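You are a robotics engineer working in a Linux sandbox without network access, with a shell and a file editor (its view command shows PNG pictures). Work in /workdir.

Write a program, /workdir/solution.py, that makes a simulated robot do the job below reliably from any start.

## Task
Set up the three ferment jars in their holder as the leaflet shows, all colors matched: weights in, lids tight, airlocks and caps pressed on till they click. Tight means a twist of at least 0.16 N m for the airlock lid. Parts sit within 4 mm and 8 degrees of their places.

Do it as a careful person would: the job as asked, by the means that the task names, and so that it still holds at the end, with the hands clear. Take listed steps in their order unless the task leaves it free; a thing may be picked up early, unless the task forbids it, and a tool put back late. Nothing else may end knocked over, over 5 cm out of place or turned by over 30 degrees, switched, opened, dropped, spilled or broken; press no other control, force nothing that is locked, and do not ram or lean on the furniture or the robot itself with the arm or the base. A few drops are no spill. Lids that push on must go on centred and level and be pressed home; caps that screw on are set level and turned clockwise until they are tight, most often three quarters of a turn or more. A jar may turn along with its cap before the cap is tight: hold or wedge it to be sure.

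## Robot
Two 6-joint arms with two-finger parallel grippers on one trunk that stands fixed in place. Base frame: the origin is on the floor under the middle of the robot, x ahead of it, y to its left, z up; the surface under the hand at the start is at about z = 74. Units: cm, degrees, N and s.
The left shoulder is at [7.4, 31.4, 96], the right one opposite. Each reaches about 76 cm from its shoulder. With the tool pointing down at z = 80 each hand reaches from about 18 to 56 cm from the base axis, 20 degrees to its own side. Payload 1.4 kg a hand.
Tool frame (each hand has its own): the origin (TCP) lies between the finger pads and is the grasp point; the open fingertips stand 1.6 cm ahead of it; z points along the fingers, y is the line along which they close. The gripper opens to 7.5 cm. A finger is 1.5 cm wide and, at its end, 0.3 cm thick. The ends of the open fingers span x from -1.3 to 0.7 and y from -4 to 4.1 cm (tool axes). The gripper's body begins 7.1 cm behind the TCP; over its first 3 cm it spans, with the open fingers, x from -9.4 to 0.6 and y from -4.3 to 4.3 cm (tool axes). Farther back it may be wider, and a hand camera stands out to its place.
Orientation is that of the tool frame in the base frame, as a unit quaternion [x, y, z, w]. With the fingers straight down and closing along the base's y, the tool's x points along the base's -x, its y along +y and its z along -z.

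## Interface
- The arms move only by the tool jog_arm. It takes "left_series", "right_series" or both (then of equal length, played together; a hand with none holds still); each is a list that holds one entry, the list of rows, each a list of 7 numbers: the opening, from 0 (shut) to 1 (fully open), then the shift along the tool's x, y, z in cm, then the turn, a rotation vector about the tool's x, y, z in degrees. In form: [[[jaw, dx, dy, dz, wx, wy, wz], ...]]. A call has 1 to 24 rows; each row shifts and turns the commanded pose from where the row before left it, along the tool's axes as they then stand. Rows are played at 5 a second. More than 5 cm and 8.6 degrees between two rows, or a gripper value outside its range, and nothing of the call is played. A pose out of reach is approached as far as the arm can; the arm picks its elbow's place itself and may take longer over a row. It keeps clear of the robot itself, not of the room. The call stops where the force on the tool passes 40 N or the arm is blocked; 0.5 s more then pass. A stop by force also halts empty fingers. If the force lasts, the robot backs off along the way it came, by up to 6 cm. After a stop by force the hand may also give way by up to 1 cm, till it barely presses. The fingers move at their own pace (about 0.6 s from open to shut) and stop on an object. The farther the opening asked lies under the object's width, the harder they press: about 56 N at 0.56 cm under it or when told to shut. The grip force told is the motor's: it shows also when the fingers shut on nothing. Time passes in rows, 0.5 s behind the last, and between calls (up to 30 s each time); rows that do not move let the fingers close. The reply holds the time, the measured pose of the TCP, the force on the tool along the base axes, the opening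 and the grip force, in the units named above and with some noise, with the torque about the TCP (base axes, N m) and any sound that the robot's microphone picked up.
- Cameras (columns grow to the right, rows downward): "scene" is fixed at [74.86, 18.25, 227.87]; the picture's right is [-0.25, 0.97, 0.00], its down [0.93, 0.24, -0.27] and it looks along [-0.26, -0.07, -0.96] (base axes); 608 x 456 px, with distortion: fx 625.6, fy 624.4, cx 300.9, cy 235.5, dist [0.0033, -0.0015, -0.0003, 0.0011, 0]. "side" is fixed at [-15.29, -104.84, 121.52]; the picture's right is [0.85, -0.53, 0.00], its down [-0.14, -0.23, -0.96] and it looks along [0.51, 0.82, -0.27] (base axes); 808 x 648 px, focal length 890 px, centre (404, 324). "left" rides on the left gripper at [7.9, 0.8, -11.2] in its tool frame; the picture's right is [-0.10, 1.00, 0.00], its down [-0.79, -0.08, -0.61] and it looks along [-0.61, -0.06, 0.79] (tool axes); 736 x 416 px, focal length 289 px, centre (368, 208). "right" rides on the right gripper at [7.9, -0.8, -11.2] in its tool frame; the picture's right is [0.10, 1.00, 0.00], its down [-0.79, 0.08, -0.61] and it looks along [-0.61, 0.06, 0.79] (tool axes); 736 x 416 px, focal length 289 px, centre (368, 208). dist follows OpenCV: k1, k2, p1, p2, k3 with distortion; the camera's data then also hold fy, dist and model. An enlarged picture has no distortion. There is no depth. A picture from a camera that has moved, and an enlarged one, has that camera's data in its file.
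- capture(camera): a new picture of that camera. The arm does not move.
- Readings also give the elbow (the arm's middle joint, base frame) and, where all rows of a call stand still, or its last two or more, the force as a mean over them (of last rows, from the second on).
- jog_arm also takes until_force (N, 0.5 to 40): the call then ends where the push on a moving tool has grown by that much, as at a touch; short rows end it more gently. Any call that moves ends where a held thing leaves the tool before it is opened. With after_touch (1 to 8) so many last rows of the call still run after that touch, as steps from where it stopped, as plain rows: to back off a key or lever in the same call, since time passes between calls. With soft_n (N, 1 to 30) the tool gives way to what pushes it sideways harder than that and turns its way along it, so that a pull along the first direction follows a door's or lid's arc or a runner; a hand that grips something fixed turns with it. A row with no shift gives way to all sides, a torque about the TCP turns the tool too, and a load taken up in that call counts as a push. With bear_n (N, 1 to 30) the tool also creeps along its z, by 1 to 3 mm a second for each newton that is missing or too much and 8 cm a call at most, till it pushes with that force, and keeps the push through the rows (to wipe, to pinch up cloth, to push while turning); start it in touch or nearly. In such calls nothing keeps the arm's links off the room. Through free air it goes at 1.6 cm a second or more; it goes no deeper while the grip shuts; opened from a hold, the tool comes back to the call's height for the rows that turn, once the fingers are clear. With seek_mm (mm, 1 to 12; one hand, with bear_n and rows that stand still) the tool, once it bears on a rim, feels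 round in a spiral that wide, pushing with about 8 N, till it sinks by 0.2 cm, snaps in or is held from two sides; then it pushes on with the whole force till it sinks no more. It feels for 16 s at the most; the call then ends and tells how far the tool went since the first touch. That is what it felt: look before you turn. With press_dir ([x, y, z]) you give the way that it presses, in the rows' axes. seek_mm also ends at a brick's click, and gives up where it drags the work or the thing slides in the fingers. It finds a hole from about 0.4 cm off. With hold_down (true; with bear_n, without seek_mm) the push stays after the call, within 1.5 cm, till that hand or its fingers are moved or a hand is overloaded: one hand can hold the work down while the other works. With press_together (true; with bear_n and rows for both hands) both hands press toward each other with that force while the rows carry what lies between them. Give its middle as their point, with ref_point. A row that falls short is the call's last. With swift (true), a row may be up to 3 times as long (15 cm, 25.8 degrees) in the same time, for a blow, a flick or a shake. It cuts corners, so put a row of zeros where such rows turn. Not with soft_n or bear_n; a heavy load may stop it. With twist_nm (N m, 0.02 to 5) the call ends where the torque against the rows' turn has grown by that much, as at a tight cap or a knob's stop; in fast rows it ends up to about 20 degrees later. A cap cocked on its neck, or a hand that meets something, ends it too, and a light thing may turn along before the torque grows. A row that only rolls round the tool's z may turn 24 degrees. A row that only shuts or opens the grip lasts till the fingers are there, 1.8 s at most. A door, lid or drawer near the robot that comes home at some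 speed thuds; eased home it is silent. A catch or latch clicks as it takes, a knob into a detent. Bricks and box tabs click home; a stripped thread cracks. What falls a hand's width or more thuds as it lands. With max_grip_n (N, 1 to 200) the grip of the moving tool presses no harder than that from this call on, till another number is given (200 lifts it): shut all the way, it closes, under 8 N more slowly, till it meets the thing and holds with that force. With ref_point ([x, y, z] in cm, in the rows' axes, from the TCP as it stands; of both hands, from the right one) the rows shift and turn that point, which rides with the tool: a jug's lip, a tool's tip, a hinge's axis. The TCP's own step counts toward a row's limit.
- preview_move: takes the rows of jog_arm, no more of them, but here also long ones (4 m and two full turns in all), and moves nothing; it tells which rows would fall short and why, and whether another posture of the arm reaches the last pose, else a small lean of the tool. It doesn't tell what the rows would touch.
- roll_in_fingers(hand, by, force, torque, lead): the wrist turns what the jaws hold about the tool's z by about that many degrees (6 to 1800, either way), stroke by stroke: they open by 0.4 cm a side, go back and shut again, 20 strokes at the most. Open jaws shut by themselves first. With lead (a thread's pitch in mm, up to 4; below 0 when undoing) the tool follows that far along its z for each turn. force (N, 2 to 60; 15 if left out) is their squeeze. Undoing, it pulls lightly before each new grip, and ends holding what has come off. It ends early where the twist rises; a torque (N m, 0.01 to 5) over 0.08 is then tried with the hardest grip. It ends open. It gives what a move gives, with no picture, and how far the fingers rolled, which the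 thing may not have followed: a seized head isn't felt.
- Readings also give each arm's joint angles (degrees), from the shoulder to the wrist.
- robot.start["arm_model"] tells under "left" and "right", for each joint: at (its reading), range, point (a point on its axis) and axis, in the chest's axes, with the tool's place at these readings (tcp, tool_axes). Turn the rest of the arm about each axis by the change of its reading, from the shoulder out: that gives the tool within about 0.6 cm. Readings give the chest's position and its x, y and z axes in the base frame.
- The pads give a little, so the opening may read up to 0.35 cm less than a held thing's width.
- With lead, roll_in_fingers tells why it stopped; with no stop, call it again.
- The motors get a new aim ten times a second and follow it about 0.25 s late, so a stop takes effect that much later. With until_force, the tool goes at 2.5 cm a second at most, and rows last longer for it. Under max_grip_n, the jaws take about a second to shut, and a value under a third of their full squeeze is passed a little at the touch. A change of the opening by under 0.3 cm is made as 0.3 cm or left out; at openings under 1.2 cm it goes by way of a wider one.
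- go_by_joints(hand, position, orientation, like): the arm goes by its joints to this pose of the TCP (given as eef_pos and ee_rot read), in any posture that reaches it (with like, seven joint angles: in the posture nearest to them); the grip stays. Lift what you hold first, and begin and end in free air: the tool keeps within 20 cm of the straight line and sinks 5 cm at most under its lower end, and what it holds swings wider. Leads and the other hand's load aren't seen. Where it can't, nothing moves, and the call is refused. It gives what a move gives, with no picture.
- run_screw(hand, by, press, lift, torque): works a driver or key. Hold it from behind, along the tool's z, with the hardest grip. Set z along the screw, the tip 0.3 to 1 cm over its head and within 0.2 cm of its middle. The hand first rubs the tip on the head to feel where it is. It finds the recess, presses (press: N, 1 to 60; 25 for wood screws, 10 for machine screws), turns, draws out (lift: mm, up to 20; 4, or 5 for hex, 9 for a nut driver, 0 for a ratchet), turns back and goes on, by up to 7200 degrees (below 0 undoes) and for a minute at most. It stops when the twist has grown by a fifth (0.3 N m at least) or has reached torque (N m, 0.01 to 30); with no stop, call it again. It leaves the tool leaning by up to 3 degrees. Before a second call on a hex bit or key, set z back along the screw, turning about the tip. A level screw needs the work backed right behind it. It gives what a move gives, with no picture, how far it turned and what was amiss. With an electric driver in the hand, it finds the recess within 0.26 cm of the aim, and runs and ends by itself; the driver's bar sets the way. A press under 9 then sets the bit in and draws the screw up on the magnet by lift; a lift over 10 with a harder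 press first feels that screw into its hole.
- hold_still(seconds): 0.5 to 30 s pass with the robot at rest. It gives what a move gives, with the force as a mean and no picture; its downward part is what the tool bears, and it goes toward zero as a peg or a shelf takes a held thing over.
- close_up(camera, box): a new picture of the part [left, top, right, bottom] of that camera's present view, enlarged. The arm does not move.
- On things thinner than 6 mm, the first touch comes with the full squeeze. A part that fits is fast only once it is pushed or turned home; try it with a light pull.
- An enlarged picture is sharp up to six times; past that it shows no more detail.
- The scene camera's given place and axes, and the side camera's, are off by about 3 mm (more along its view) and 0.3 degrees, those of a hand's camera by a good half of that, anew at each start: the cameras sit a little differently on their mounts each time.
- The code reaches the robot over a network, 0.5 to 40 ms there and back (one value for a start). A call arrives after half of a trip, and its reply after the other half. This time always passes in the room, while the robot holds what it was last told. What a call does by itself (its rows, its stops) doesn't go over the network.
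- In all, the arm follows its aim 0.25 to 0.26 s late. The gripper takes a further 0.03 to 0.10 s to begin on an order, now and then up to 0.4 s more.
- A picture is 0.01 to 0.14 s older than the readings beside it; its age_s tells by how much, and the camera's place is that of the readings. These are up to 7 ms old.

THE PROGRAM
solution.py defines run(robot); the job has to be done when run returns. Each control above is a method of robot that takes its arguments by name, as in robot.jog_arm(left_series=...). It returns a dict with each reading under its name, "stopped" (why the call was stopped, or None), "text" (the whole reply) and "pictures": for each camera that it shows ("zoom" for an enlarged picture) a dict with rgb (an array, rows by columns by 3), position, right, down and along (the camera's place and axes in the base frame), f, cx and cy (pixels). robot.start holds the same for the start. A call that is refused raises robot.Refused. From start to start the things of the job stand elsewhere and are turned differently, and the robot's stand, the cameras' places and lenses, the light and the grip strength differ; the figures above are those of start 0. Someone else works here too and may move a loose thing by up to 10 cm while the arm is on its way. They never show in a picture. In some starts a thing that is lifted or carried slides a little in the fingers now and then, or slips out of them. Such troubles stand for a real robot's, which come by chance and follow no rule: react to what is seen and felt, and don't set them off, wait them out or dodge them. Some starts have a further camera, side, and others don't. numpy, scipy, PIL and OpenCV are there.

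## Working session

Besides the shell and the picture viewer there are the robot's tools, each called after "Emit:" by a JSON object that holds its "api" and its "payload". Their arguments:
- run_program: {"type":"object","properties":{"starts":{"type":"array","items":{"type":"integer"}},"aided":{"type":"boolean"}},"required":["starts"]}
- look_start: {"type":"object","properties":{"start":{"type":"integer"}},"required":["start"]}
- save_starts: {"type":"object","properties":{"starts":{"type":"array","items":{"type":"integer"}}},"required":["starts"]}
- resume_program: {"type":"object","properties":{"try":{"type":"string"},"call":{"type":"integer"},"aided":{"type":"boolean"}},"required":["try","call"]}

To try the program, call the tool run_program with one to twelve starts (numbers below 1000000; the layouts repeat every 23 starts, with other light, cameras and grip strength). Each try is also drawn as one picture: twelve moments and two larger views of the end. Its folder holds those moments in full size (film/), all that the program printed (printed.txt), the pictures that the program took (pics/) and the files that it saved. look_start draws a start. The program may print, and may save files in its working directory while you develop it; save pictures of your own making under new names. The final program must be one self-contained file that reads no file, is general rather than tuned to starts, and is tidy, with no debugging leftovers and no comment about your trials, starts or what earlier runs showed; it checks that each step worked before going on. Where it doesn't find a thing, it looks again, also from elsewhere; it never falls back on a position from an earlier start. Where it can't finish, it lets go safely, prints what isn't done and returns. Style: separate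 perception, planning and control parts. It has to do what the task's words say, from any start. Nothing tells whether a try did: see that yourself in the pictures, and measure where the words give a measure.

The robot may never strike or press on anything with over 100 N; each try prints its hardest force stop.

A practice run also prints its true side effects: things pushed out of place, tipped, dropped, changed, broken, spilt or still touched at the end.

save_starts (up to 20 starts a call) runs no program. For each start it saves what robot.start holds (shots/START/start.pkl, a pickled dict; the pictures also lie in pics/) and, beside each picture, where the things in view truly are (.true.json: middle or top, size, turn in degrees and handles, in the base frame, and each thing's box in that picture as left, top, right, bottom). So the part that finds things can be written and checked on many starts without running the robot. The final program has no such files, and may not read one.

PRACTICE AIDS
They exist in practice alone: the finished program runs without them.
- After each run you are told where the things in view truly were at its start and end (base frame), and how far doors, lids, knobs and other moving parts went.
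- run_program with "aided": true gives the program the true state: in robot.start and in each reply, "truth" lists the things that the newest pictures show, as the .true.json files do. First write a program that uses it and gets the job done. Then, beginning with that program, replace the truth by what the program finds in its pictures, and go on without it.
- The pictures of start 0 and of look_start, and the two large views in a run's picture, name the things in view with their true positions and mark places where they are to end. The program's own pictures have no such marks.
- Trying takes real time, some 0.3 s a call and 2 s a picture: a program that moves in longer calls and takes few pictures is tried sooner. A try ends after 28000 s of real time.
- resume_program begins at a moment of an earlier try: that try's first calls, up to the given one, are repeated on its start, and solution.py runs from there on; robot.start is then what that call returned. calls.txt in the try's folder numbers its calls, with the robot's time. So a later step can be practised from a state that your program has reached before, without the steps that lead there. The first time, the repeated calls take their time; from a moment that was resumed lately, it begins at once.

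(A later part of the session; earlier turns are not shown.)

View /workdir/tmp/b.png

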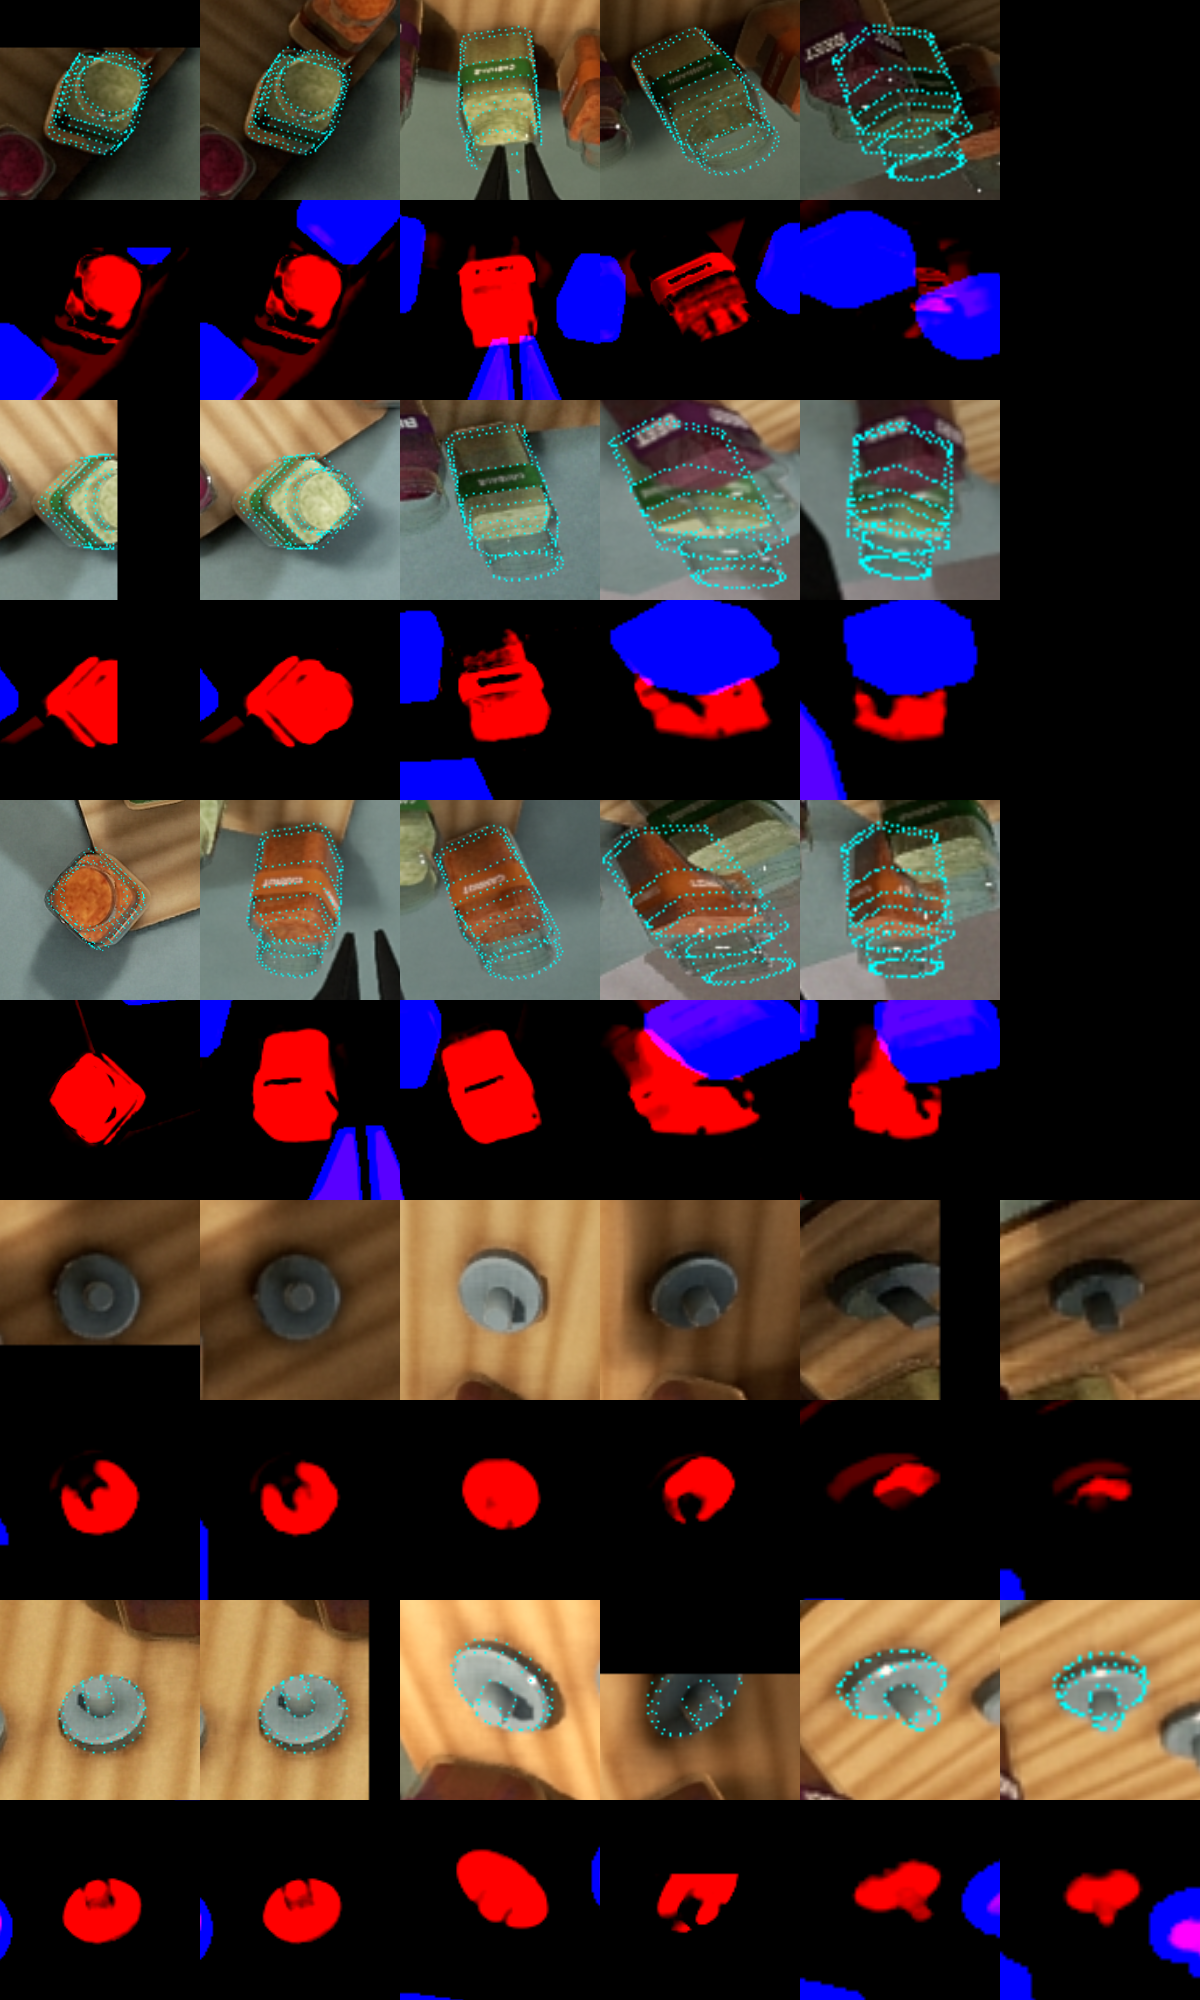

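```bash
cd /workdir && ls -la . src && wc -l src/*.py && cat build.sh
```

```text
.:
total 160
drwxr-xr-x  9 agent agent  4096 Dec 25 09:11 .
drwxr-xr-x 22 root  root   4096 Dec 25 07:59 ..
drwxr-xr-x  2 agent agent  4096 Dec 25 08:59 __pycache__
-rw-r--r--  1 agent agent    35 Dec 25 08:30 build.sh
-rw-r--r--  1 agent agent  2243 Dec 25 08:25 dev.py
-rw-r--r--  1 agent agent  2798 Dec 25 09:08 exp_col.py
-rw-r--r--  1 agent agent  2065 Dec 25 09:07 exp_det.py
-rw-r--r--  1 agent agent  1689 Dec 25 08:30 exp_err.py
-rw-r--r--  1 agent agent  2114 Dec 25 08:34 exp_err2.py
-rw-r--r--  1 agent agent   962 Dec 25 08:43 exp_fr.py
-rw-r--r--  1 agent agent  1184 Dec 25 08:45 exp_g.py
-rw-r--r--  1 agent agent   724 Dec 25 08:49 exp_k.py
-rw-r--r--  1 agent agent  2272 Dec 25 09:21 exp_parts.py
-rw-r--r--  1 agent agent  1547 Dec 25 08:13 kin.py
-rw-r--r--  1 agent agent 67239 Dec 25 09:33 lib.py
drwxr-xr-x  2 agent agent  4096 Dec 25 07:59 pics
drwxr-xr-x 18 agent agent  4096 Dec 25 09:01 runs
drwxr-xr-x 25 agent agent  4096 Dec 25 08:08 shots
-rw-r--r--  1 agent agent  1366 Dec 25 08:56 solution.py
drwxr-xr-x  2 agent agent  4096 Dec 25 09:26 src
drwxr-xr-x  3 agent agent  4096 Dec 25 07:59 start0
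drwxr-xr-x  2 agent agent  4096 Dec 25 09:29 tmp
-rw-r--r--  1 agent agent  2133 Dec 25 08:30 tools.py

src:
total 84
drwxr-xr-x 2 agent agent  4096 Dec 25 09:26 .
drwxr-xr-x 9 agent agent  4096 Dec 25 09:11 ..
-rw-r--r-- 1 agent agent  2210 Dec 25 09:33 a_head.py
-rw-r--r-- 1 agent agent 11347 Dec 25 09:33 b_shapes.py
-rw-r--r-- 1 agent agent 10344 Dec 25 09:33 c_vision.py
-rw-r--r-- 1 agent agent 10486 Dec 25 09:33 d_detect.py
-rw-r--r-- 1 agent agent 16758 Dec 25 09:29 e_model.py
-rw-r--r-- 1 agent agent  8044 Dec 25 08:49 f_plan.py
-rw-r--r-- 1 agent agent  8050 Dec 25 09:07 g_control.py
   89 src/a_head.py
  262 src/b_shapes.py
  204 src/c_vision.py
  195 src/d_detect.py
  342 src/e_model.py
  154 src/f_plan.py
  162 src/g_control.py
 1408 total
cd /workdir; cat src/*.py > lib.py
```

```bash
cd /workdir && cat src/a_head.py src/b_shapes.py
```

```text
"""Sets up three ferment jars in their holder: jars, weights, lids, airlocks, caps.

Lengths are in cm and forces in N. A pose is a 4x4 matrix, in the base frame unless named otherwise.
"""
import functools
import itertools

import cv2
import numpy as np
from scipy.optimize import least_squares
from scipy.spatial import ConvexHull
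from scipy.spatial.transform import Rotation

UP = np.array([0.0, 0.0, 1.0])
DEG = np.pi / 180


# ======================================================================================
# Geometry
# ======================================================================================

def unit(v):
    v = np.asarray(v, float)
    return v / (np.sqrt((v * v).sum(-1, keepdims=True)) + 1e-12)


def rot(vector):
    return cv2.Rodrigues(np.asarray(vector, float))[0]


def rotvec(matrix):
    return Rotation.from_matrix(matrix[:3, :3]).as_rotvec()


def pose(position=(0, 0, 0), rotation=None):
    T = np.eye(4)
    T[:3, 3] = position
    if rotation is not None:
        T[:3, :3] = rotation
    return T


def inv(T):
    return pose(-T[:3, :3].T @ T[:3, 3], T[:3, :3].T)


def apply(T, points):
    return np.asarray(points, float) @ T[:3, :3].T + T[:3, 3]


def shifted(T, shift):
    return pose(T[:3, 3] + shift, T[:3, :3])


def turned(T, vector, about):
    """T turned by a rotation vector about a point."""
    R = rot(vector)
    return pose(about + R @ (T[:3, 3] - about), R @ T[:3, :3])


def difference(A, B):
    """Shift and rotation vector that lead from pose B to pose A."""
    return np.r_[A[:3, 3] - B[:3, 3], rotvec(A[:3, :3] @ B[:3, :3].T)]


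def stepped(T, step):
    return pose(T[:3, 3] + step[:3], rot(step[3:]) @ T[:3, :3])


def turn_between(a, b):
    """The shortest rotation vector that takes direction a to direction b."""
    axis = np.cross(unit(a), unit(b))
    return unit(axis) * np.arctan2(np.linalg.norm(axis), unit(a) @ unit(b))


def angle_between(a, b):
    return np.arccos(np.clip(unit(a) @ unit(b), -1, 1))


def wrap(angle, period=2 * np.pi):
    return (angle + period / 2) % period - period / 2


def heading(v):
    return np.arctan2(v[1], v[0])


def level(angle):
    return np.array([np.cos(angle), np.sin(angle), 0.0])


# ======================================================================================
# Shapes of the parts and of the gripper
# ======================================================================================

def section(z, half, corner, normals):
    """Points of a rounded square (a circle if corner == half) that face these directions."""
    n = np.c_[np.cos(normals), np.sin(normals)]
    return np.c_[(half - corner) * np.sign(n) + corner * n, np.full(len(n), z)]


def outline(z, half, corner=None, count=48):
    angles = (np.arange(count) + 0.5) * 2 * np.pi / count
    return section(z, half, half if corner is None else corner, angles)


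def rectangle(z, half_x, half_y, corner):
    points = outline(z, half_y, corner, 16)
    points[:, 0] += np.sign(points[:, 0]) * (half_x - half_y)
    return points


def box(low, high):
    return np.array(list(itertools.product(*zip(low, high))), float)


class Convex:
    """The convex hull of some points."""

    def __init__(self, points):
        self.points = np.asarray(points, float)
        planes = np.unique(ConvexHull(self.points).equations.round(5), axis=0)
        self.normals, self.offsets = planes[:, :3], planes[:, 3]
        self.centre = self.points.mean(0)
        self.radius = np.linalg.norm(self.points - self.centre, axis=1).max()

    def distance(self, points):
        """A lower bound of the distance from the hull, negative inside."""
        return (points @ self.normals.T + self.offsets).max(-1)

    def hides(self, eye, points, margin):
        """Which points have the hull, grown by margin, between themselves and the eye."""
        rays, towards = points - eye, self.centre - eye
        hidden = (rays @ towards) ** 2 > (towards @ towards - (self.radius + 0.5) ** 2) * (rays * rays).sum(1)
        if hidden.any():
            start = self.normals @ eye + self.offsets - margin
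            slope = self.normals @ rays[hidden].T + 1e-9
            t = -start[:, None] / slope
            hidden[hidden] = np.where(slope < 0, t, 0).max(0) < np.where(slope > 0, t, 1).min(0).clip(max=1)
        return hidden


def along_line(line, weight, spacing):
    """Rows of point, tangent and weight, evenly spaced along a polyline."""
    steps = np.diff(line, axis=0)
    lengths = np.sqrt((steps * steps).sum(1))
    along = np.cumsum(lengths) - lengths
    count = max(1, int(lengths.sum() / spacing))
    at = (np.arange(count) + 0.5) * lengths.sum() / count
    index = np.searchsorted(along, at) - 1
    tangents = steps[index] / lengths[index, None]
    return np.column_stack([line[index] + tangents * (at - along[index])[:, None], tangents, np.full(count, weight)])


class Shape:
    """A rigid body: the edges that a camera can see on it, and the room that it takes up."""

    def __init__(self):
        self.curves = []      # (closed polyline, weight)
        self.walls = []       # (lower rim, upper rim, normals, weight): they show as silhouettes
        self.opaque = []
        self.hulls = []
        self.paints = []      # (points, paint): convex regions of one colour

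    def extent(self):
        return np.vstack([hull.points for hull in self.hulls])

    def radius(self):
        return np.abs(self.extent[:, :2]).max()

    def reach(self):
        return np.linalg.norm(self.extent, axis=1).max()

    def middle(self):
        return np.array([0, 0, self.extent[:, 2].max() / 2])

    def skin(self):
        return np.vstack([surface_points(hull, 0.45) for hull in self.hulls])

    def curve(self, points, weight=1.0):
        self.curves.append((np.asarray(points, float), weight))

    def solid(self, points, opaque=True):
        self.hulls.append(Convex(points))
        if opaque:
            self.opaque.append(self.hulls[-1])

    def loft(self, sections, weight=1.0, opaque=True, paint=None):
        """Adds a convex stack of sections, each (z, half width[, corner radius])."""
        sections = [(s[0], s[1], s[-1]) for s in sections]
        for s in sections:
            self.curve(outline(*s), weight)
        angles = (np.arange(360) + 0.5) * DEG
        rims = [section(*s, angles) for s in sections]
        around = np.c_[-np.sin(angles), np.cos(angles), np.zeros(360)]
        self.walls += [(low, high, np.cross(around, high - low), weight) for low, high in zip(rims, rims[1:])]
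        self.solid(np.vstack([outline(*s, count=24) for s in sections]), opaque)
        if paint:
            self.paints.append((self.hulls[-1].points, paint))

    @functools.cache
    def creases(self, spacing):
        return np.vstack([along_line(np.vstack([line, line[:1]]), weight, spacing) for line, weight in self.curves])

    def edges(self, eye, spacing):
        """Points, tangents and weights along the edges as seen from eye, in the shape's frame."""
        rows = [self.creases(spacing)]
        for low, high, normals, weight in self.walls:
            facing = (normals * (eye - low)).sum(1) > 0
            rows += [along_line(np.array([low[i], high[i]]), weight, spacing) for i in np.flatnonzero(facing != np.roll(facing, 1))]
        rows = np.vstack(rows)
        rows = rows[~self.hides(eye, rows[:, :3], -0.02)]
        return rows[:, :3], rows[:, 3:6], rows[:, 6]

    def hides(self, eye, points, margin):
        hidden = np.zeros(len(points), bool)
        for hull in self.opaque:
            hidden |= hull.hides(eye, points, margin)
        return hidden


TABLE = 74.0
TRAY_HEIGHT = 0.8
HOLDER_SIZE = (29.0, 11.0, 1.8)
POCKET_PITCH, POCKET_OFFSET, POCKET_FLOOR, POCKET_HALF = 9.6, 1.2, 0.4, 3.0
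LABEL_OFFSET = -3.9
BOARD_SIZES = {'holder': HOLDER_SIZE, 'jar tray': (20.0, 26.0, TRAY_HEIGHT), 'parts tray': (22.0, 26.0, TRAY_HEIGHT)}
STANDS, STAND_SEAT = ((8, -9), (8, 0), (8, 9)), 1.2


def holder_shape(floor=POCKET_FLOOR, half=POCKET_HALF, pitch=POCKET_PITCH, off=POCKET_OFFSET, corner=0.7, lab=LABEL_OFFSET, lx=3.1, ly=1.0, oc=0.8):
    shape = Shape()
    x, y, top = HOLDER_SIZE[0] / 2, HOLDER_SIZE[1] / 2, HOLDER_SIZE[2]
    shape.curve(rectangle(top, x, y, oc))
    shape.curve(rectangle(0, x, y, oc), 0.3)
    for k in (-1, 0, 1):
        shape.curve(outline(top, half, corner) + (k * pitch, off, 0))
        shape.curve(outline(floor, half, corner) + (k * pitch, off, 0), 0.3)
        shape.curve(rectangle(top, lx, ly, 0.01) + (k * pitch, lab, 0), 1.5)
        shape.paints.append((shape.curves[-1][0], 'label'))
    shape.solid(box((-x + 0.3, -y, 0), (x - 0.3, off - half, top)))
    shape.solid(box((-x + 0.3, off + half, 0), (x - 0.3, y, top)))
    for left, right in ((-x, -pitch - half), (-pitch + half, -half), (half, pitch - half), (pitch + half, x)):
        shape.solid(box((left, -y + 0.3, 0), (right, y - 0.3, top)))
    return shape


def lid_shape(r=2.88, h=1.7, g=1.1, top=2.6, ch=0.1, hole=0.65):
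    shape = Shape()
    shape.loft([(0, r), (h - ch, r), (h, r - ch)], paint='own')
    shape.loft([(h, g), (top, g)], paint='black')
    shape.curve(outline(top, hole), 0.5)
    return shape


def cap_shape(r=1.95, h=1.35, ch=0.15):
    shape = Shape()
    shape.loft([(0, r), (h - ch, r), (h, r - ch)], paint='own')
    return shape


def weight_shape(r=2.1, h=1.1, ch=0.2, k=0.65, top=2.9, kc=0.12):
    shape = Shape()
    shape.loft([(0, r - ch), (ch, r), (h - ch, r), (h, r - ch)], paint='blue')
    shape.loft([(h, k), (top - kc, k), (top, k - kc)], paint='blue')
    return shape


def airlock_shape(tip=0.33, taper=0.5, stem=0.5, sl=1.4, sh=0.85, cone=2.3, base=3.7, r=1.6, rt=1.58):
    shape = Shape()
    shape.loft([(base, rt), (7.0, rt)], 0.7, paint='clear')
    shape.loft([(0, tip), (taper, stem), (sl, stem)], paint='own')
    shape.loft([(sl, sh), (cone, r), (base, r)], paint='own')
    return shape


def jar_shape(half=2.9, corner=0.9, b0=4.0, b1=6.0, c0=0.5, c1=7.0, ch=2.62, cc=0.65, sh=8.5, neck=2.55, n0=8.8, inner=2.3):
    shape = Shape()
    shape.loft([(b0, half + 0.02, corner), (b1, half + 0.02, corner)], 1.5, paint='own')
    shape.loft([(c0, ch, cc), (c1, ch, cc)], 0.7)
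    shape.paints.append((np.vstack([outline(z, ch, cc, 16) for z in (b0, c1)]), 'own'))
    shape.loft([(0.2, half, corner), (sh, half, corner)], 0.3, opaque=False)
    shape.loft([(n0, neck), (10.8, neck)], 0.4, opaque=False)
    shape.curve(outline(10.8, inner), 0.4)
    return shape


def tray_shape(half_x, half_y, stands=()):
    shape = Shape()
    shape.curve(rectangle(TRAY_HEIGHT, half_x, half_y, 1.0))
    shape.curve(rectangle(0, half_x, half_y, 1.0), 0.3)
    shape.solid(np.vstack([rectangle(z, half_x, half_y, 1.0) for z in (0, TRAY_HEIGHT)]))
    for x, y in stands:
        shape.curve(rectangle(2.4, 1.3, 1.3, 0.01) + (x, y, 0), 0.5)
        shape.curve(outline(2.4, 0.55) + (x, y, 0))
        shape.solid(box((x - 1.3, y - 1.3, TRAY_HEIGHT), (x + 1.3, y + 1.3, 2.4)))
        shape.paints.append((shape.hulls[-1].points, 'wood'))
    return shape


def leaflet_shape():
    """The leaflet on its easel. Its foot runs along y, and it leans back towards x."""
    shape = Shape()
    shape.solid([(x, y, z) for x, z in ((0, 0), (15, 26), (20, 0)) for y in (-21, 21)])
    shape.curve([(0, -21, 0.1), (0, 21, 0.1), (15, 21, 26), (15, -21, 26)])
    shape.paints.append((box((0, -21, 0), (1, 21, 1)) @ [[14, 0, 24.3], [0, 1, 0], [0, 0, 0]] + (0.9, 0, 1.6), 'print'))
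    return shape


@functools.lru_cache(64)
def gripper_shape(width):
    """The hand in its tool frame, with the fingers that far apart."""
    shape = Shape()
    tip = [(0.7, 1.6, 0, 0.25), (-0.9, 1.6, 0, 0.25), (0.7, -2.0, 0.1, 0.9), (-4.5, -2.0, 0.1, 0.9)]
    root = tip[2:] + [(-9.6, -4.4, 0.2, 1.6), (-9.6, -5.6, 0.2, 2.3), (0.7, -5.6, 0.2, 2.4), (0.7, -7.1, 0.2, 2.4)]
    for side in (-1, 1):
        for piece in (tip, root):
            shape.solid([(x, side * (width / 2 + y), z) for x, z, *faces in piece for y in faces])
    shape.solid(box((-9.4, -4.3, -9.5), (0.7, 4.3, -6.4)))
    shape.solid(box((-9.0, -2.9, -20.0), (-1.5, 2.9, -9.5)))
    return shape


def finger_outline(width, x0=0.7, z0=1.55, t0=0.17, t1=0.85, t2=2.25, z1=-2.0, z2=-5.4, xi=-0.9, i0=0.0, i1=0.3, rail=-6.4):
    """The lines of the fingers that stand out against the background in the hand's own camera."""
    shape = Shape()
    for side in (-1, 1):
        outer = [(x0, t0, z0), (x0, t1, z1), (x0, t2, z2)]
        inner = [(x0, i0, z0), (xi, i0, z0), (-7.0, i1, -3.6)]
        for line in (outer, inner):
            points = [(x, side * (width / 2 + y), z) for x, y, z in line]
            shape.curve(points + points[-2:0:-1], 0.5)
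    shape.curve([(x0, -3.0, rail), (x0, 0.0, rail)], 0.5)
    return shape


def surface_points(hull, spacing):
    """Points all over a convex hull, about spacing apart."""
    points = []
    for a, b, c in hull.points[ConvexHull(hull.points).simplices]:
        n = int(max(np.linalg.norm(b - a), np.linalg.norm(c - a), np.linalg.norm(c - b)) / spacing * 2) + 1
        i, j = np.triu_indices(n + 1)
        points.append(a + np.outer(i, b - a) / n + np.outer(n - j, c - a) / n)
    points = np.vstack(points)
    points = points[np.argsort(-np.linalg.norm(points - hull.centre, axis=1))]
    return points[np.unique(np.round(points / spacing) @ (1, 1e3, 1e6), return_index=True)[1]]
```

```bash
cd /workdir && cat src/c_vision.py src/d_detect.py
```

```text
# ======================================================================================
# Perception: pictures and the fit of a shape to their edges
# ======================================================================================

class View:
    """A picture with its camera. blockers lists (shape, pose) of what may hide things in it."""

    def __init__(self, picture, camera=None, blockers=()):
        self.rgb = picture['rgb']
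        self.size = self.rgb.shape[1::-1]
        self.focal = np.array([picture['f'], picture.get('fy', picture['f'])], float)
        self.centre = np.array([picture['cx'], picture['cy']], float) - 0.5
        if camera is None:
            u, _, vt = np.linalg.svd(np.column_stack([picture[k] for k in ('right', 'down', 'along')]))
            camera = pose(picture['position'], u @ vt)
        self.camera = camera
        self.blockers = list(blockers)
        self._features = {}

    @property
    def eye(self):
        return self.camera[:3, 3]

    def depth(self, points):
        return (points - self.eye) @ self.camera[:3, 2]

    def project(self, points):
        R = self.camera[:3, :3]
        x, y, z = R.T @ np.reshape(points, (-1, 3)).T - (self.eye @ R)[:, None]
        z = np.maximum(z, 0.1)
        pixels = np.stack([x / z * self.focal[0] + self.centre[0], y / z * self.focal[1] + self.centre[1]], -1)
        return pixels.reshape(np.shape(points)[:-1] + (2,))

    def rays(self, pixels):
        flat = (np.asarray(pixels, float) - self.centre) / self.focal
        return unit(np.concatenate([flat, np.ones_like(flat[..., :1])], -1) @ self.camera[:3, :3].T)

    def on_plane(self, pixels, z):
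        rays = self.rays(pixels)
        return self.eye + rays * (z - self.eye[2]) / np.minimum(rays[..., 2:], -1e-3)

    def scale(self, point):
        """Pixels per cm at that point."""
        return self.focal[0] / max(self.depth(point), 1.0)

    def shows(self, points, border=2, margin=0.15):
        pixels = self.project(points)
        seen = ((pixels > border) & (pixels < np.array(self.size) - 1 - border)).all(-1) & (self.depth(points) > 2)
        rays = unit(points - self.eye)
        for shape, T in self.blockers:
            towards = T[:3, 3] - self.eye
            if ((rays @ towards) ** 2 > towards @ towards - (shape.reach + 0.5) ** 2).any():
                seen &= ~shape.hides(-towards @ T[:3, :3], (points - T[:3, 3]) @ T[:3, :3], margin)
        return seen

    def features(self, blur):
        """Brightness and two colour ratios, all logarithmic, so that shade changes only the first."""
        blur = round(blur, 1)
        if blur not in self._features:
            r, g, b = np.log(cv2.GaussianBlur(self.rgb.astype(np.float32), (0, 0), blur) + 18).transpose(2, 0, 1)
            self._features[blur] = np.dstack([(r + g + b) / 3 * 0.6, (r - g) * 1.6, (g - b) * 1.2])
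        return self._features[blur]


def sample(image, pixels):
    pixels = pixels.astype(np.float32)
    return cv2.remap(image, pixels[..., 0], pixels[..., 1], cv2.INTER_LINEAR, borderMode=cv2.BORDER_REPLICATE)


def seen_edges(view, shape, T, spacing):
    """The visible edge points of a shape, with their pixels, normals in the picture and weights."""
    points, tangents, weights = shape.edges(apply(inv(T), view.eye), spacing)
    points, tangents = apply(T, points), tangents @ T[:3, :3].T
    seen = view.shows(points)
    points, tangents, weights = points[seen], tangents[seen], weights[seen]
    pixels = view.project(points)
    run = view.project(points + 0.01 * tangents) - pixels
    length = np.linalg.norm(run, axis=1) * 100 * view.depth(points) / view.focal[0]
    return points, pixels, unit(run) @ [[0, 1], [-1, 0]], weights * np.minimum(length, 1)


def edge_profiles(view, pixels, normals, reach, step):
    """How much of an edge there is along each normal, within reach steps of the pixel."""
    offsets = np.arange(-reach - 1, reach + 2) * step
    image = view.features(max(0.7, 0.7 * step))
    line = pixels[:, None] + offsets[None, :, None] * normals[:, None]
    aside = (normals @ [[0, 1], [-1, 0]])[:, None] * 1.5 * step
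    values = sum(sample(image, line + k * aside) for k in (-1, 0, 1)) / 3
    return offsets[1:-1], np.linalg.norm(values[:, 2:] - values[:, :-2], axis=-1)


def edge_peaks(offsets, strength):
    """The local maxima of the profiles: their exact offsets and a saturating measure of their height."""
    before, here, after = strength[:, :-2], strength[:, 1:-1], strength[:, 2:]
    peak = (here >= before) & (here > after)
    shift = 0.5 * (before - after) / np.minimum(before - 2 * here + after, -1e-6)
    at = offsets[1:-1] + np.where(peak, shift, 0) * (offsets[1] - offsets[0])
    return at, peak * here ** 2 / (here ** 2 + 0.08 ** 2)


def pixel_jacobian(view, points, normals, centre):
    """How far each point moves along its normal for a small shift and turn about centre."""
    R = view.camera[:3, :3]
    local = (points - view.eye) @ R
    n = normals * view.focal / local[:, 2:]
    direction = np.c_[n, -(n * local[:, :2]).sum(1) / local[:, 2]] @ R.T
    return np.c_[direction, np.cross(points - centre, direction)]


def spread(shift, turn, axes=None):
    """The information matrix of a pose known to these standard deviations (cm, degrees) along axes."""
    axes = np.eye(3) if axes is None else axes
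    frame = np.kron(np.eye(2), axes)
    deviation = np.r_[np.broadcast_to(shift, 3), np.broadcast_to(turn, 3) * DEG]
    return frame @ np.diag(deviation ** -2.0) @ frame.T


class Fit:
    """A fitted pose, what the picture alone tells of it, and how much of the outline was found."""

    def __init__(self, T, information=np.zeros((6, 6)), score=0.0, length=0.0, surprise=0.0):
        self.T, self.information, self.score, self.length, self.surprise = T, information, score, length, surprise
        self.merit = score - 0.004 * surprise


class EdgeMatch:
    """The edges that one picture has near those of a shape, looked for at a sharpness of width cm."""

    def __init__(self, view, shape, T, width, spacing):
        self.view, self.spacing = view, spacing
        points, self.pixels, self.normals, self.weights = seen_edges(view, shape, T, spacing)
        self.local = apply(inv(T), points)
        scale = view.scale(T[:3, 3])
        self.width = max(width * scale, 0.8)
        self.noise = max(self.width, 0.03 * scale) ** 2 * max(1.0, 1.0 / spacing)
        if len(points):
            step = max(0.64, 0.012 * scale, self.width / 3)
            reach = int(3 * self.width / step) + 2
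            self.at, self.height = edge_peaks(*edge_profiles(view, self.pixels, self.normals, reach, step))

    def pull(self, T):
        """The information that these edges give on the pose, their pull on it, and the length of them found."""
        points = apply(T, self.local)
        gaps = self.at - ((self.view.project(points) - self.pixels) * self.normals).sum(1)[:, None]
        match = self.height * np.exp(-0.5 * (gaps / self.width) ** 2)
        total = match.sum(1)
        J = pixel_jacobian(self.view, points, self.normals, T[:3, 3])
        weighted = J.T * self.weights * total / (total + 0.15) / self.noise
        return weighted @ J, weighted @ ((match * gaps).sum(1) / (total + 1e-9)), self.weights @ match.max(1) * self.spacing


def fit_pose(views, shape, start, information, mean=None, slack=0.3, spacing=0.2):
    """Moves the shape from start, by about slack cm at the most, till its edges lie on the pictures'."""
    T, mean = start, start if mean is None else mean
    finest = max(0.8 / max(view.scale(T[:3, 3]) for view in views), 0.015)
    count = int(np.clip(np.log(slack / finest) / np.log(1.6), 1, 8)) + 1
    for width in np.geomspace(max(slack, finest), finest, count):
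        matches = [match for match in (EdgeMatch(view, shape, T, width, spacing) for view in views) if len(match.local) >= 8]
        if not matches:
            return Fit(T)
        for _ in range(4):
            measured, pull, found = (sum(terms) for terms in zip(*(match.pull(T) for match in matches)))
            T = stepped(T, np.linalg.solve(measured + information, pull + information @ difference(mean, T)))
    length = sum(match.weights.sum() for match in matches) * spacing
    off = difference(T, mean)
    return Fit(T, measured, found / length, length, off @ information @ off)


def transport(offset):
    """Takes a small shift and turn about one point to the same motion about a point offset from it."""
    A = np.eye(6)
    A[:3, 3:] = np.cross(np.eye(3), offset).T
    return A


def search_pose(views, shape, mean, information, spacing=0.2, tries=3, count=1500):
    """Fits the shape from the most promising of many poses drawn from what is known of it."""
    draws = np.random.default_rng(0).normal(size=(count, 6)) @ np.linalg.cholesky(np.linalg.inv(information)).T
    draws = np.vstack([np.zeros(6), 1.3 * draws])
    turns = Rotation.from_rotvec(draws[:, 3:]).as_matrix().transpose(0, 2, 1)
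    promise, shifts, slack = 0, [], 0
    for view in views:
        points, pixels, normals, weights = seen_edges(view, shape, mean, 2 * spacing)
        if len(points) < 8:
            continue
        pick = np.linspace(0, len(points) - 1, min(len(points), 60 + 100 // len(views))).astype(int)
        at = view.project((points[pick] - mean[:3, 3]) @ turns + (mean[:3, 3] + draws[:, :3])[:, None])
        scale = view.scale(mean[:3, 3])
        shifts.append(((at - pixels[pick]) * normals[pick]).sum(-1) / scale)
        step = float(np.clip(shifts[-1].std() / 7, max(1 / scale, 0.05), max(1.5 / scale, 0.3)))
        image, across = view.features(0.8 * step * scale), normals[pick] * step * scale
        change = ((sample(image, at + across) - sample(image, at - across)) ** 2).sum(-1)
        promise = promise + change / (change + 0.15 ** 2) @ weights[pick] * len(points) / len(pick)
        slack = max(slack, 1.5 * step)
    if not shifts:
        return Fit(mean)
    shifts, starts = np.hstack(shifts), []
    for i in np.argsort(-promise)[:60]:
        if len(starts) < tries and all(np.abs(shifts[i] - shifts[j]).mean() > slack for j in starts):
            starts.append(i)
    fits = [fit_pose(views, shape, stepped(mean, draws[i]), information, mean, slack, spacing) for i in starts]
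    return max(fits, key=lambda fit: fit.merit)


# ======================================================================================
# Perception: finding things by their colours
# ======================================================================================

TABLE_COLOUR = np.array([0.93, 1.0, 0.89])
TABLE_AREA = ((16.0, -62.0), (84.0, 76.0))


def table_grid(low, high, z, step):
    x, y = (np.arange(a, b + step / 2, step) for a, b in zip(low, high))
    return np.dstack([*np.meshgrid(x, y), np.full((len(y), len(x)), z)])


def colour_balance(views):
    """The gains of red, green and blue that give the table its true colour in one camera's pictures."""
    grid = table_grid((20, -35), (60, 55), TABLE, 1.5).reshape(-1, 3)
    colours = np.vstack([sample(v.rgb, v.project(grid)[None])[0][v.shows(grid)] for v in views]) + 1.0
    ratios = colours / colours[:, 1:2] / TABLE_COLOUR
    table = (np.abs(ratios - 1).max(1) < 0.17) & (colours[:, 1] > 50)
    return 1 / np.median(ratios[table], axis=0) if table.sum() > 30 else np.ones(3)


def ramp(x, low, high):
    return np.clip((x - low) / (high - low), 0, 1)


def paint_maps(rgb):
    """For each paint, how much each pixel looks like it, from 0 to 1."""
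    hue, saturation, value = cv2.split(cv2.cvtColor(rgb, cv2.COLOR_RGB2HSV))
    pale = saturation - 0.28 * ramp(value, 130, 45)

    def tint(hues, saturations, saturation=saturation):
        around = (hue - hues[0]) % 360 + hues[0]
        fits = np.minimum(ramp(around, *hues[:2]), ramp(around, hues[3], hues[2]))
        return np.minimum(fits, ramp(saturation, *saturations))

    table = tint((55, 70, 150, 175), (0.0, 0.04)) * ramp(pale, 0.3, 0.2)
    vivid = ramp(saturation + 0.001 * (value - 180) - 0.012 * (hue - 30), 0.62, 0.72)
    glaring = ramp(value, 215, 240) * ramp(hue, 35, 32)
    orange = tint((4, 12, 36, 40), (0.36, 0.44)) * np.maximum(vivid, glaring)
    maps = {
        'green': tint((74, 86, 130, 145), (0.2, 0.3), pale), 'green jar': tint((44, 52, 130, 145), (0.18, 0.28), pale),
        'purple': tint((280, 300, 350, 362), (0.13, 0.22)), 'purple jar': tint((280, 300, 368, 378), (0.2, 0.35)),
        'orange': orange, 'orange jar': np.maximum(orange, tint((4, 12, 24, 28), (0.45, 0.58))),
        'blue': tint((135, 170, 220, 250), (0.04, 0.1)),
        'clear': ramp(saturation, 0.45, 0.33) * (1 - 0.6 * table * ramp(saturation, 0.05, 0.1)),
        'wood': tint((8, 16, 46, 54), (0.28, 0.4)),
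        'table': tint((55, 70, 190, 205), (0.0, 0.04)) * ramp(pale, 0.34, 0.24),
        'white': ramp(saturation, 0.33, 0.25) * ramp(value, 70, 110) * (1 - table),
    }
    for paint in maps:
        lit = ramp(value, 40, 80) if paint.startswith('orange') else ramp(value, 14, 32)
        maps[paint] = 0.35 + (maps[paint] - 0.35) * lit
    return {**maps, 'black': ramp(value, 110, 70) * ramp(saturation * value, 45, 25)}


def silhouette(points, to_pixels, image, value):
    corners = cv2.convexHull(np.round(np.clip(to_pixels(points), -2000, 4000) * 16).astype(np.int32))
    cv2.fillConvexPoly(image, corners, value, shift=4)


class Sight:
    """The paints that one shot shows, and which of its pixels are not yet accounted for."""

    def __init__(self, shot, gains):
        self.shot = shot
        rgb = cv2.GaussianBlur(shot.view().rgb.astype(np.float32), (0, 0), 0.8)
        self.paints = paint_maps(rgb * gains.astype(np.float32))
        self.account_for(())

    def account_for(self, things):
        self.view = view = self.shot.view()
        regions = [apply(T, hull.points) for shape, T in view.blockers for hull in shape.hulls]
        regions += [apply(thing.T, points) for thing in things for points, paint in thing.shape.paints if paint != 'clear']
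        mask = np.ones(view.size[::-1], np.float32)
        for points in regions:
            if view.depth(points).min() > 1:
                silhouette(points, view.project, mask, 0)
        self.open = cv2.erode(mask, np.ones((5, 5)))

    def seen_from_above(self, grid, paints):
        """For each paint, on a level grid: +1 where it is seen, -1 where it is not, 0 where hidden."""
        pixels = self.view.project(grid)
        inside = ((pixels > 0) & (pixels < np.array(self.view.size) - 1)).all(-1) & (self.view.depth(grid) > 3)
        weight = (inside * sample(self.open, pixels) * ramp(unit(self.view.eye - grid)[..., 2], 0.3, 0.65)).astype(np.float32)
        return {paint: (2 * sample(self.paints[paint], pixels) - 1) * weight for paint in paints}, weight


def merged_from_above(sights, grid, paints):
    seen = [sight.seen_from_above(grid, paints) for sight in sights]
    total = np.maximum(sum(weight for _, weight in seen), 0.5)
    return {paint: sum(maps[paint] for maps, _ in seen) / total for paint in paints}


def correlate(image, kernel):
    return cv2.filter2D(image, -1, kernel.astype(np.float32), borderType=cv2.BORDER_CONSTANT)


def find_flat(sights, pattern, z, yaws, taken=(), step=0.7):
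    """The best pose for a flat pattern of (low corner, high corner, paint, weight), and its score up to 1."""
    grid = table_grid(*TABLE_AREA, z, step)
    paints = {patch[2] for patch in pattern}
    maps = merged_from_above(sights, grid, paints)
    half = int(max(np.linalg.norm(box(*patch[:2]), axis=1).max() for patch in pattern) / step) + 1
    best = (-np.inf, None)
    for yaw in yaws:
        R = rot(UP * yaw)
        kernels = np.zeros((len(pattern), 2 * half + 1, 2 * half + 1), np.float32)
        for kernel, (low, high, _, weight) in zip(kernels, pattern):
            silhouette(box(low, high), lambda p: p @ R[:2, :2].T / step + half, kernel, 1)
            kernel *= weight / kernel.sum() / sum(abs(patch[3]) for patch in pattern)
        score = sum(correlate(maps[paint], sum(k for k, patch in zip(kernels, pattern) if patch[2] == paint))
                    for paint in paints)
        for T in taken:
            score[np.linalg.norm(grid - T[:3, 3], axis=-1) < 15] = -1
        at = np.unravel_index(score.argmax(), score.shape)
        best = max(best, (score[at], pose((*grid[at][:2], TABLE), R)), key=lambda pair: pair[0])
    return best[1], best[0]


def board_pattern(x, y):
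    """A wooden board with bare table round it."""
    inner = [((-x, -y), (x, 1.5 - y)), ((-x, y - 1.5), (x, y)), ((-x, -y), (1.5 - x, y)), ((x - 1.5, -y), (x, y))]
    outer = [((-x, -y - 2), (x, -y - 0.5)), ((-x, y + 0.5), (x, y + 2)), ((-x - 2, -y), (-x - 0.5, y)), ((x + 0.5, -y), (x + 2, y))]
    return ([((-x, -y), (x, y), 'wood', 2)] + [(*patch, 'wood', 1) for patch in inner]
            + [(*patch, 'table', 1) for patch in outer])


HOLDER_PATTERN = board_pattern(14.5, 5.5) + [
    ((k * POCKET_PITCH - 3, LABEL_OFFSET - 0.9), (k * POCKET_PITCH + 3, LABEL_OFFSET + 0.9), colour, 3)
    for k, colour in zip((-1, 0), ('green', 'purple'))]
LEAFLET_PATTERN = [((0.5, -20), (2.5, 20), 'white', 3), ((-2.5, -20), (-0.5, 20), 'table', 3),
                   ((0.5, -20), (2.5, -17), 'white', 0.5), ((0.5, 17), (2.5, 20), 'white', 0.5),
                   ((0.5, -26), (2, -23), 'white', -0.5), ((0.5, 23), (2, 26), 'white', -0.5)]


def own_paint(thing):
    return 'blue' if thing.kind == 'weight' else thing.colour + ' jar' * (thing.kind == 'jar')


def colour_spots(sights, paint, z, count, holder):
    """The places at that height with the most of a paint that is not yet accounted for."""
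    grid = table_grid(*TABLE_AREA, z, 0.5)
    seen = [sight.seen_from_above(grid, [paint]) for sight in sights]
    amount = sum(np.maximum(maps[paint], 0) for maps, _ in seen) / (sum(weight for _, weight in seen) + 1)
    if paint.startswith('orange') and holder.local is not None:
        amount[(np.abs(apply(inv(holder.T), grid)[..., :2]) < np.array(HOLDER_SIZE[:2]) / 2 + 1).all(-1)] *= 0.3
    amount = cv2.GaussianBlur(amount, (0, 0), 2.4) - 0.8 * cv2.GaussianBlur(amount, (0, 0), 8)
    spots = []
    while len(spots) < count and amount.max() > 0.02:
        spots.append(grid[np.unravel_index(amount.argmax(), amount.shape)])
        amount[np.linalg.norm(grid - spots[-1], axis=-1) < 3.2] = 0
    return spots


def match_paints(sights, thing, poses, spot, reach, step=0.3):
    """Slides the thing from each pose, by up to reach, to where its paints match. Gives (score, pose) for each."""
    own, near = own_paint(thing), int(reach / step)
    half = int((4 + 1.1 * thing.shape.middle[2]) / step)
    grid = table_grid(spot[:2] - (half + near) * step, spot[:2] + (half + near) * step, spot[2], step)
    names = [own if paint == 'own' else paint for _, paint in thing.shape.paints]
    regions = [[apply(T, points) for points, _ in thing.shape.paints] for T in poses]
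    total, area = np.zeros((2, len(poses), (2 * near + 1) ** 2))
    for sight in sights:
        maps, weight = sight.seen_from_above(grid, set(names))
        eye = sight.view.eye
        if weight[half:-half, half:-half].max() < 0.1:
            continue

        def to_cells(points):
            flat = eye + (points - eye) * (spot[2] - eye[2]) / np.minimum(points[:, 2:] - eye[2], -1)
            return (flat - spot)[:, :2] / step + half

        def summed(image, masks):
            used = masks.any(0)
            windows = np.lib.stride_tricks.sliding_window_view(image, used.shape)[:, :, used]
            return masks[:, used].astype(np.float32) @ windows.reshape(total.shape[1], -1).T * step ** 2 * unit(eye - spot)[2]

        drawn = np.zeros((len(poses), 2 * half + 1, 2 * half + 1), np.uint8)
        for image, posed in zip(drawn, regions):
            for points, name in sorted(zip(posed, names), key=lambda pair: -np.linalg.norm(pair[0].mean(0) - eye)):
                silhouette(points, to_cells, image, names.index(name) + 1)
        shares = {name: (drawn == names.index(name) + 1) * (0.4 if name == 'clear' else 1) for name in names}
        around = np.array([cv2.dilate(image, np.ones((5, 5))) > 0 for image in drawn]) & (drawn == 0)
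        score = sum(summed(maps[name], share) for name, share in shares.items()) - 0.7 * summed(np.maximum(maps[own], 0), around)
        seen = summed(weight, sum(shares.values()))
        if sight.shot.hand is None:
            seen = seen * ramp(score / (seen + 0.1), -0.6, -0.2)
            score = np.maximum(score, -0.2 * seen)
        total, area = total + score, area + seen
    scores = total / (area + 0.3 * np.pi * thing.shape.radius ** 2)
    return [(score.max(), shifted(T, (np.r_[divmod(score.argmax(), 2 * near + 1)[::-1], near] - near) * step))
            for T, score in zip(poses, scores)]
```

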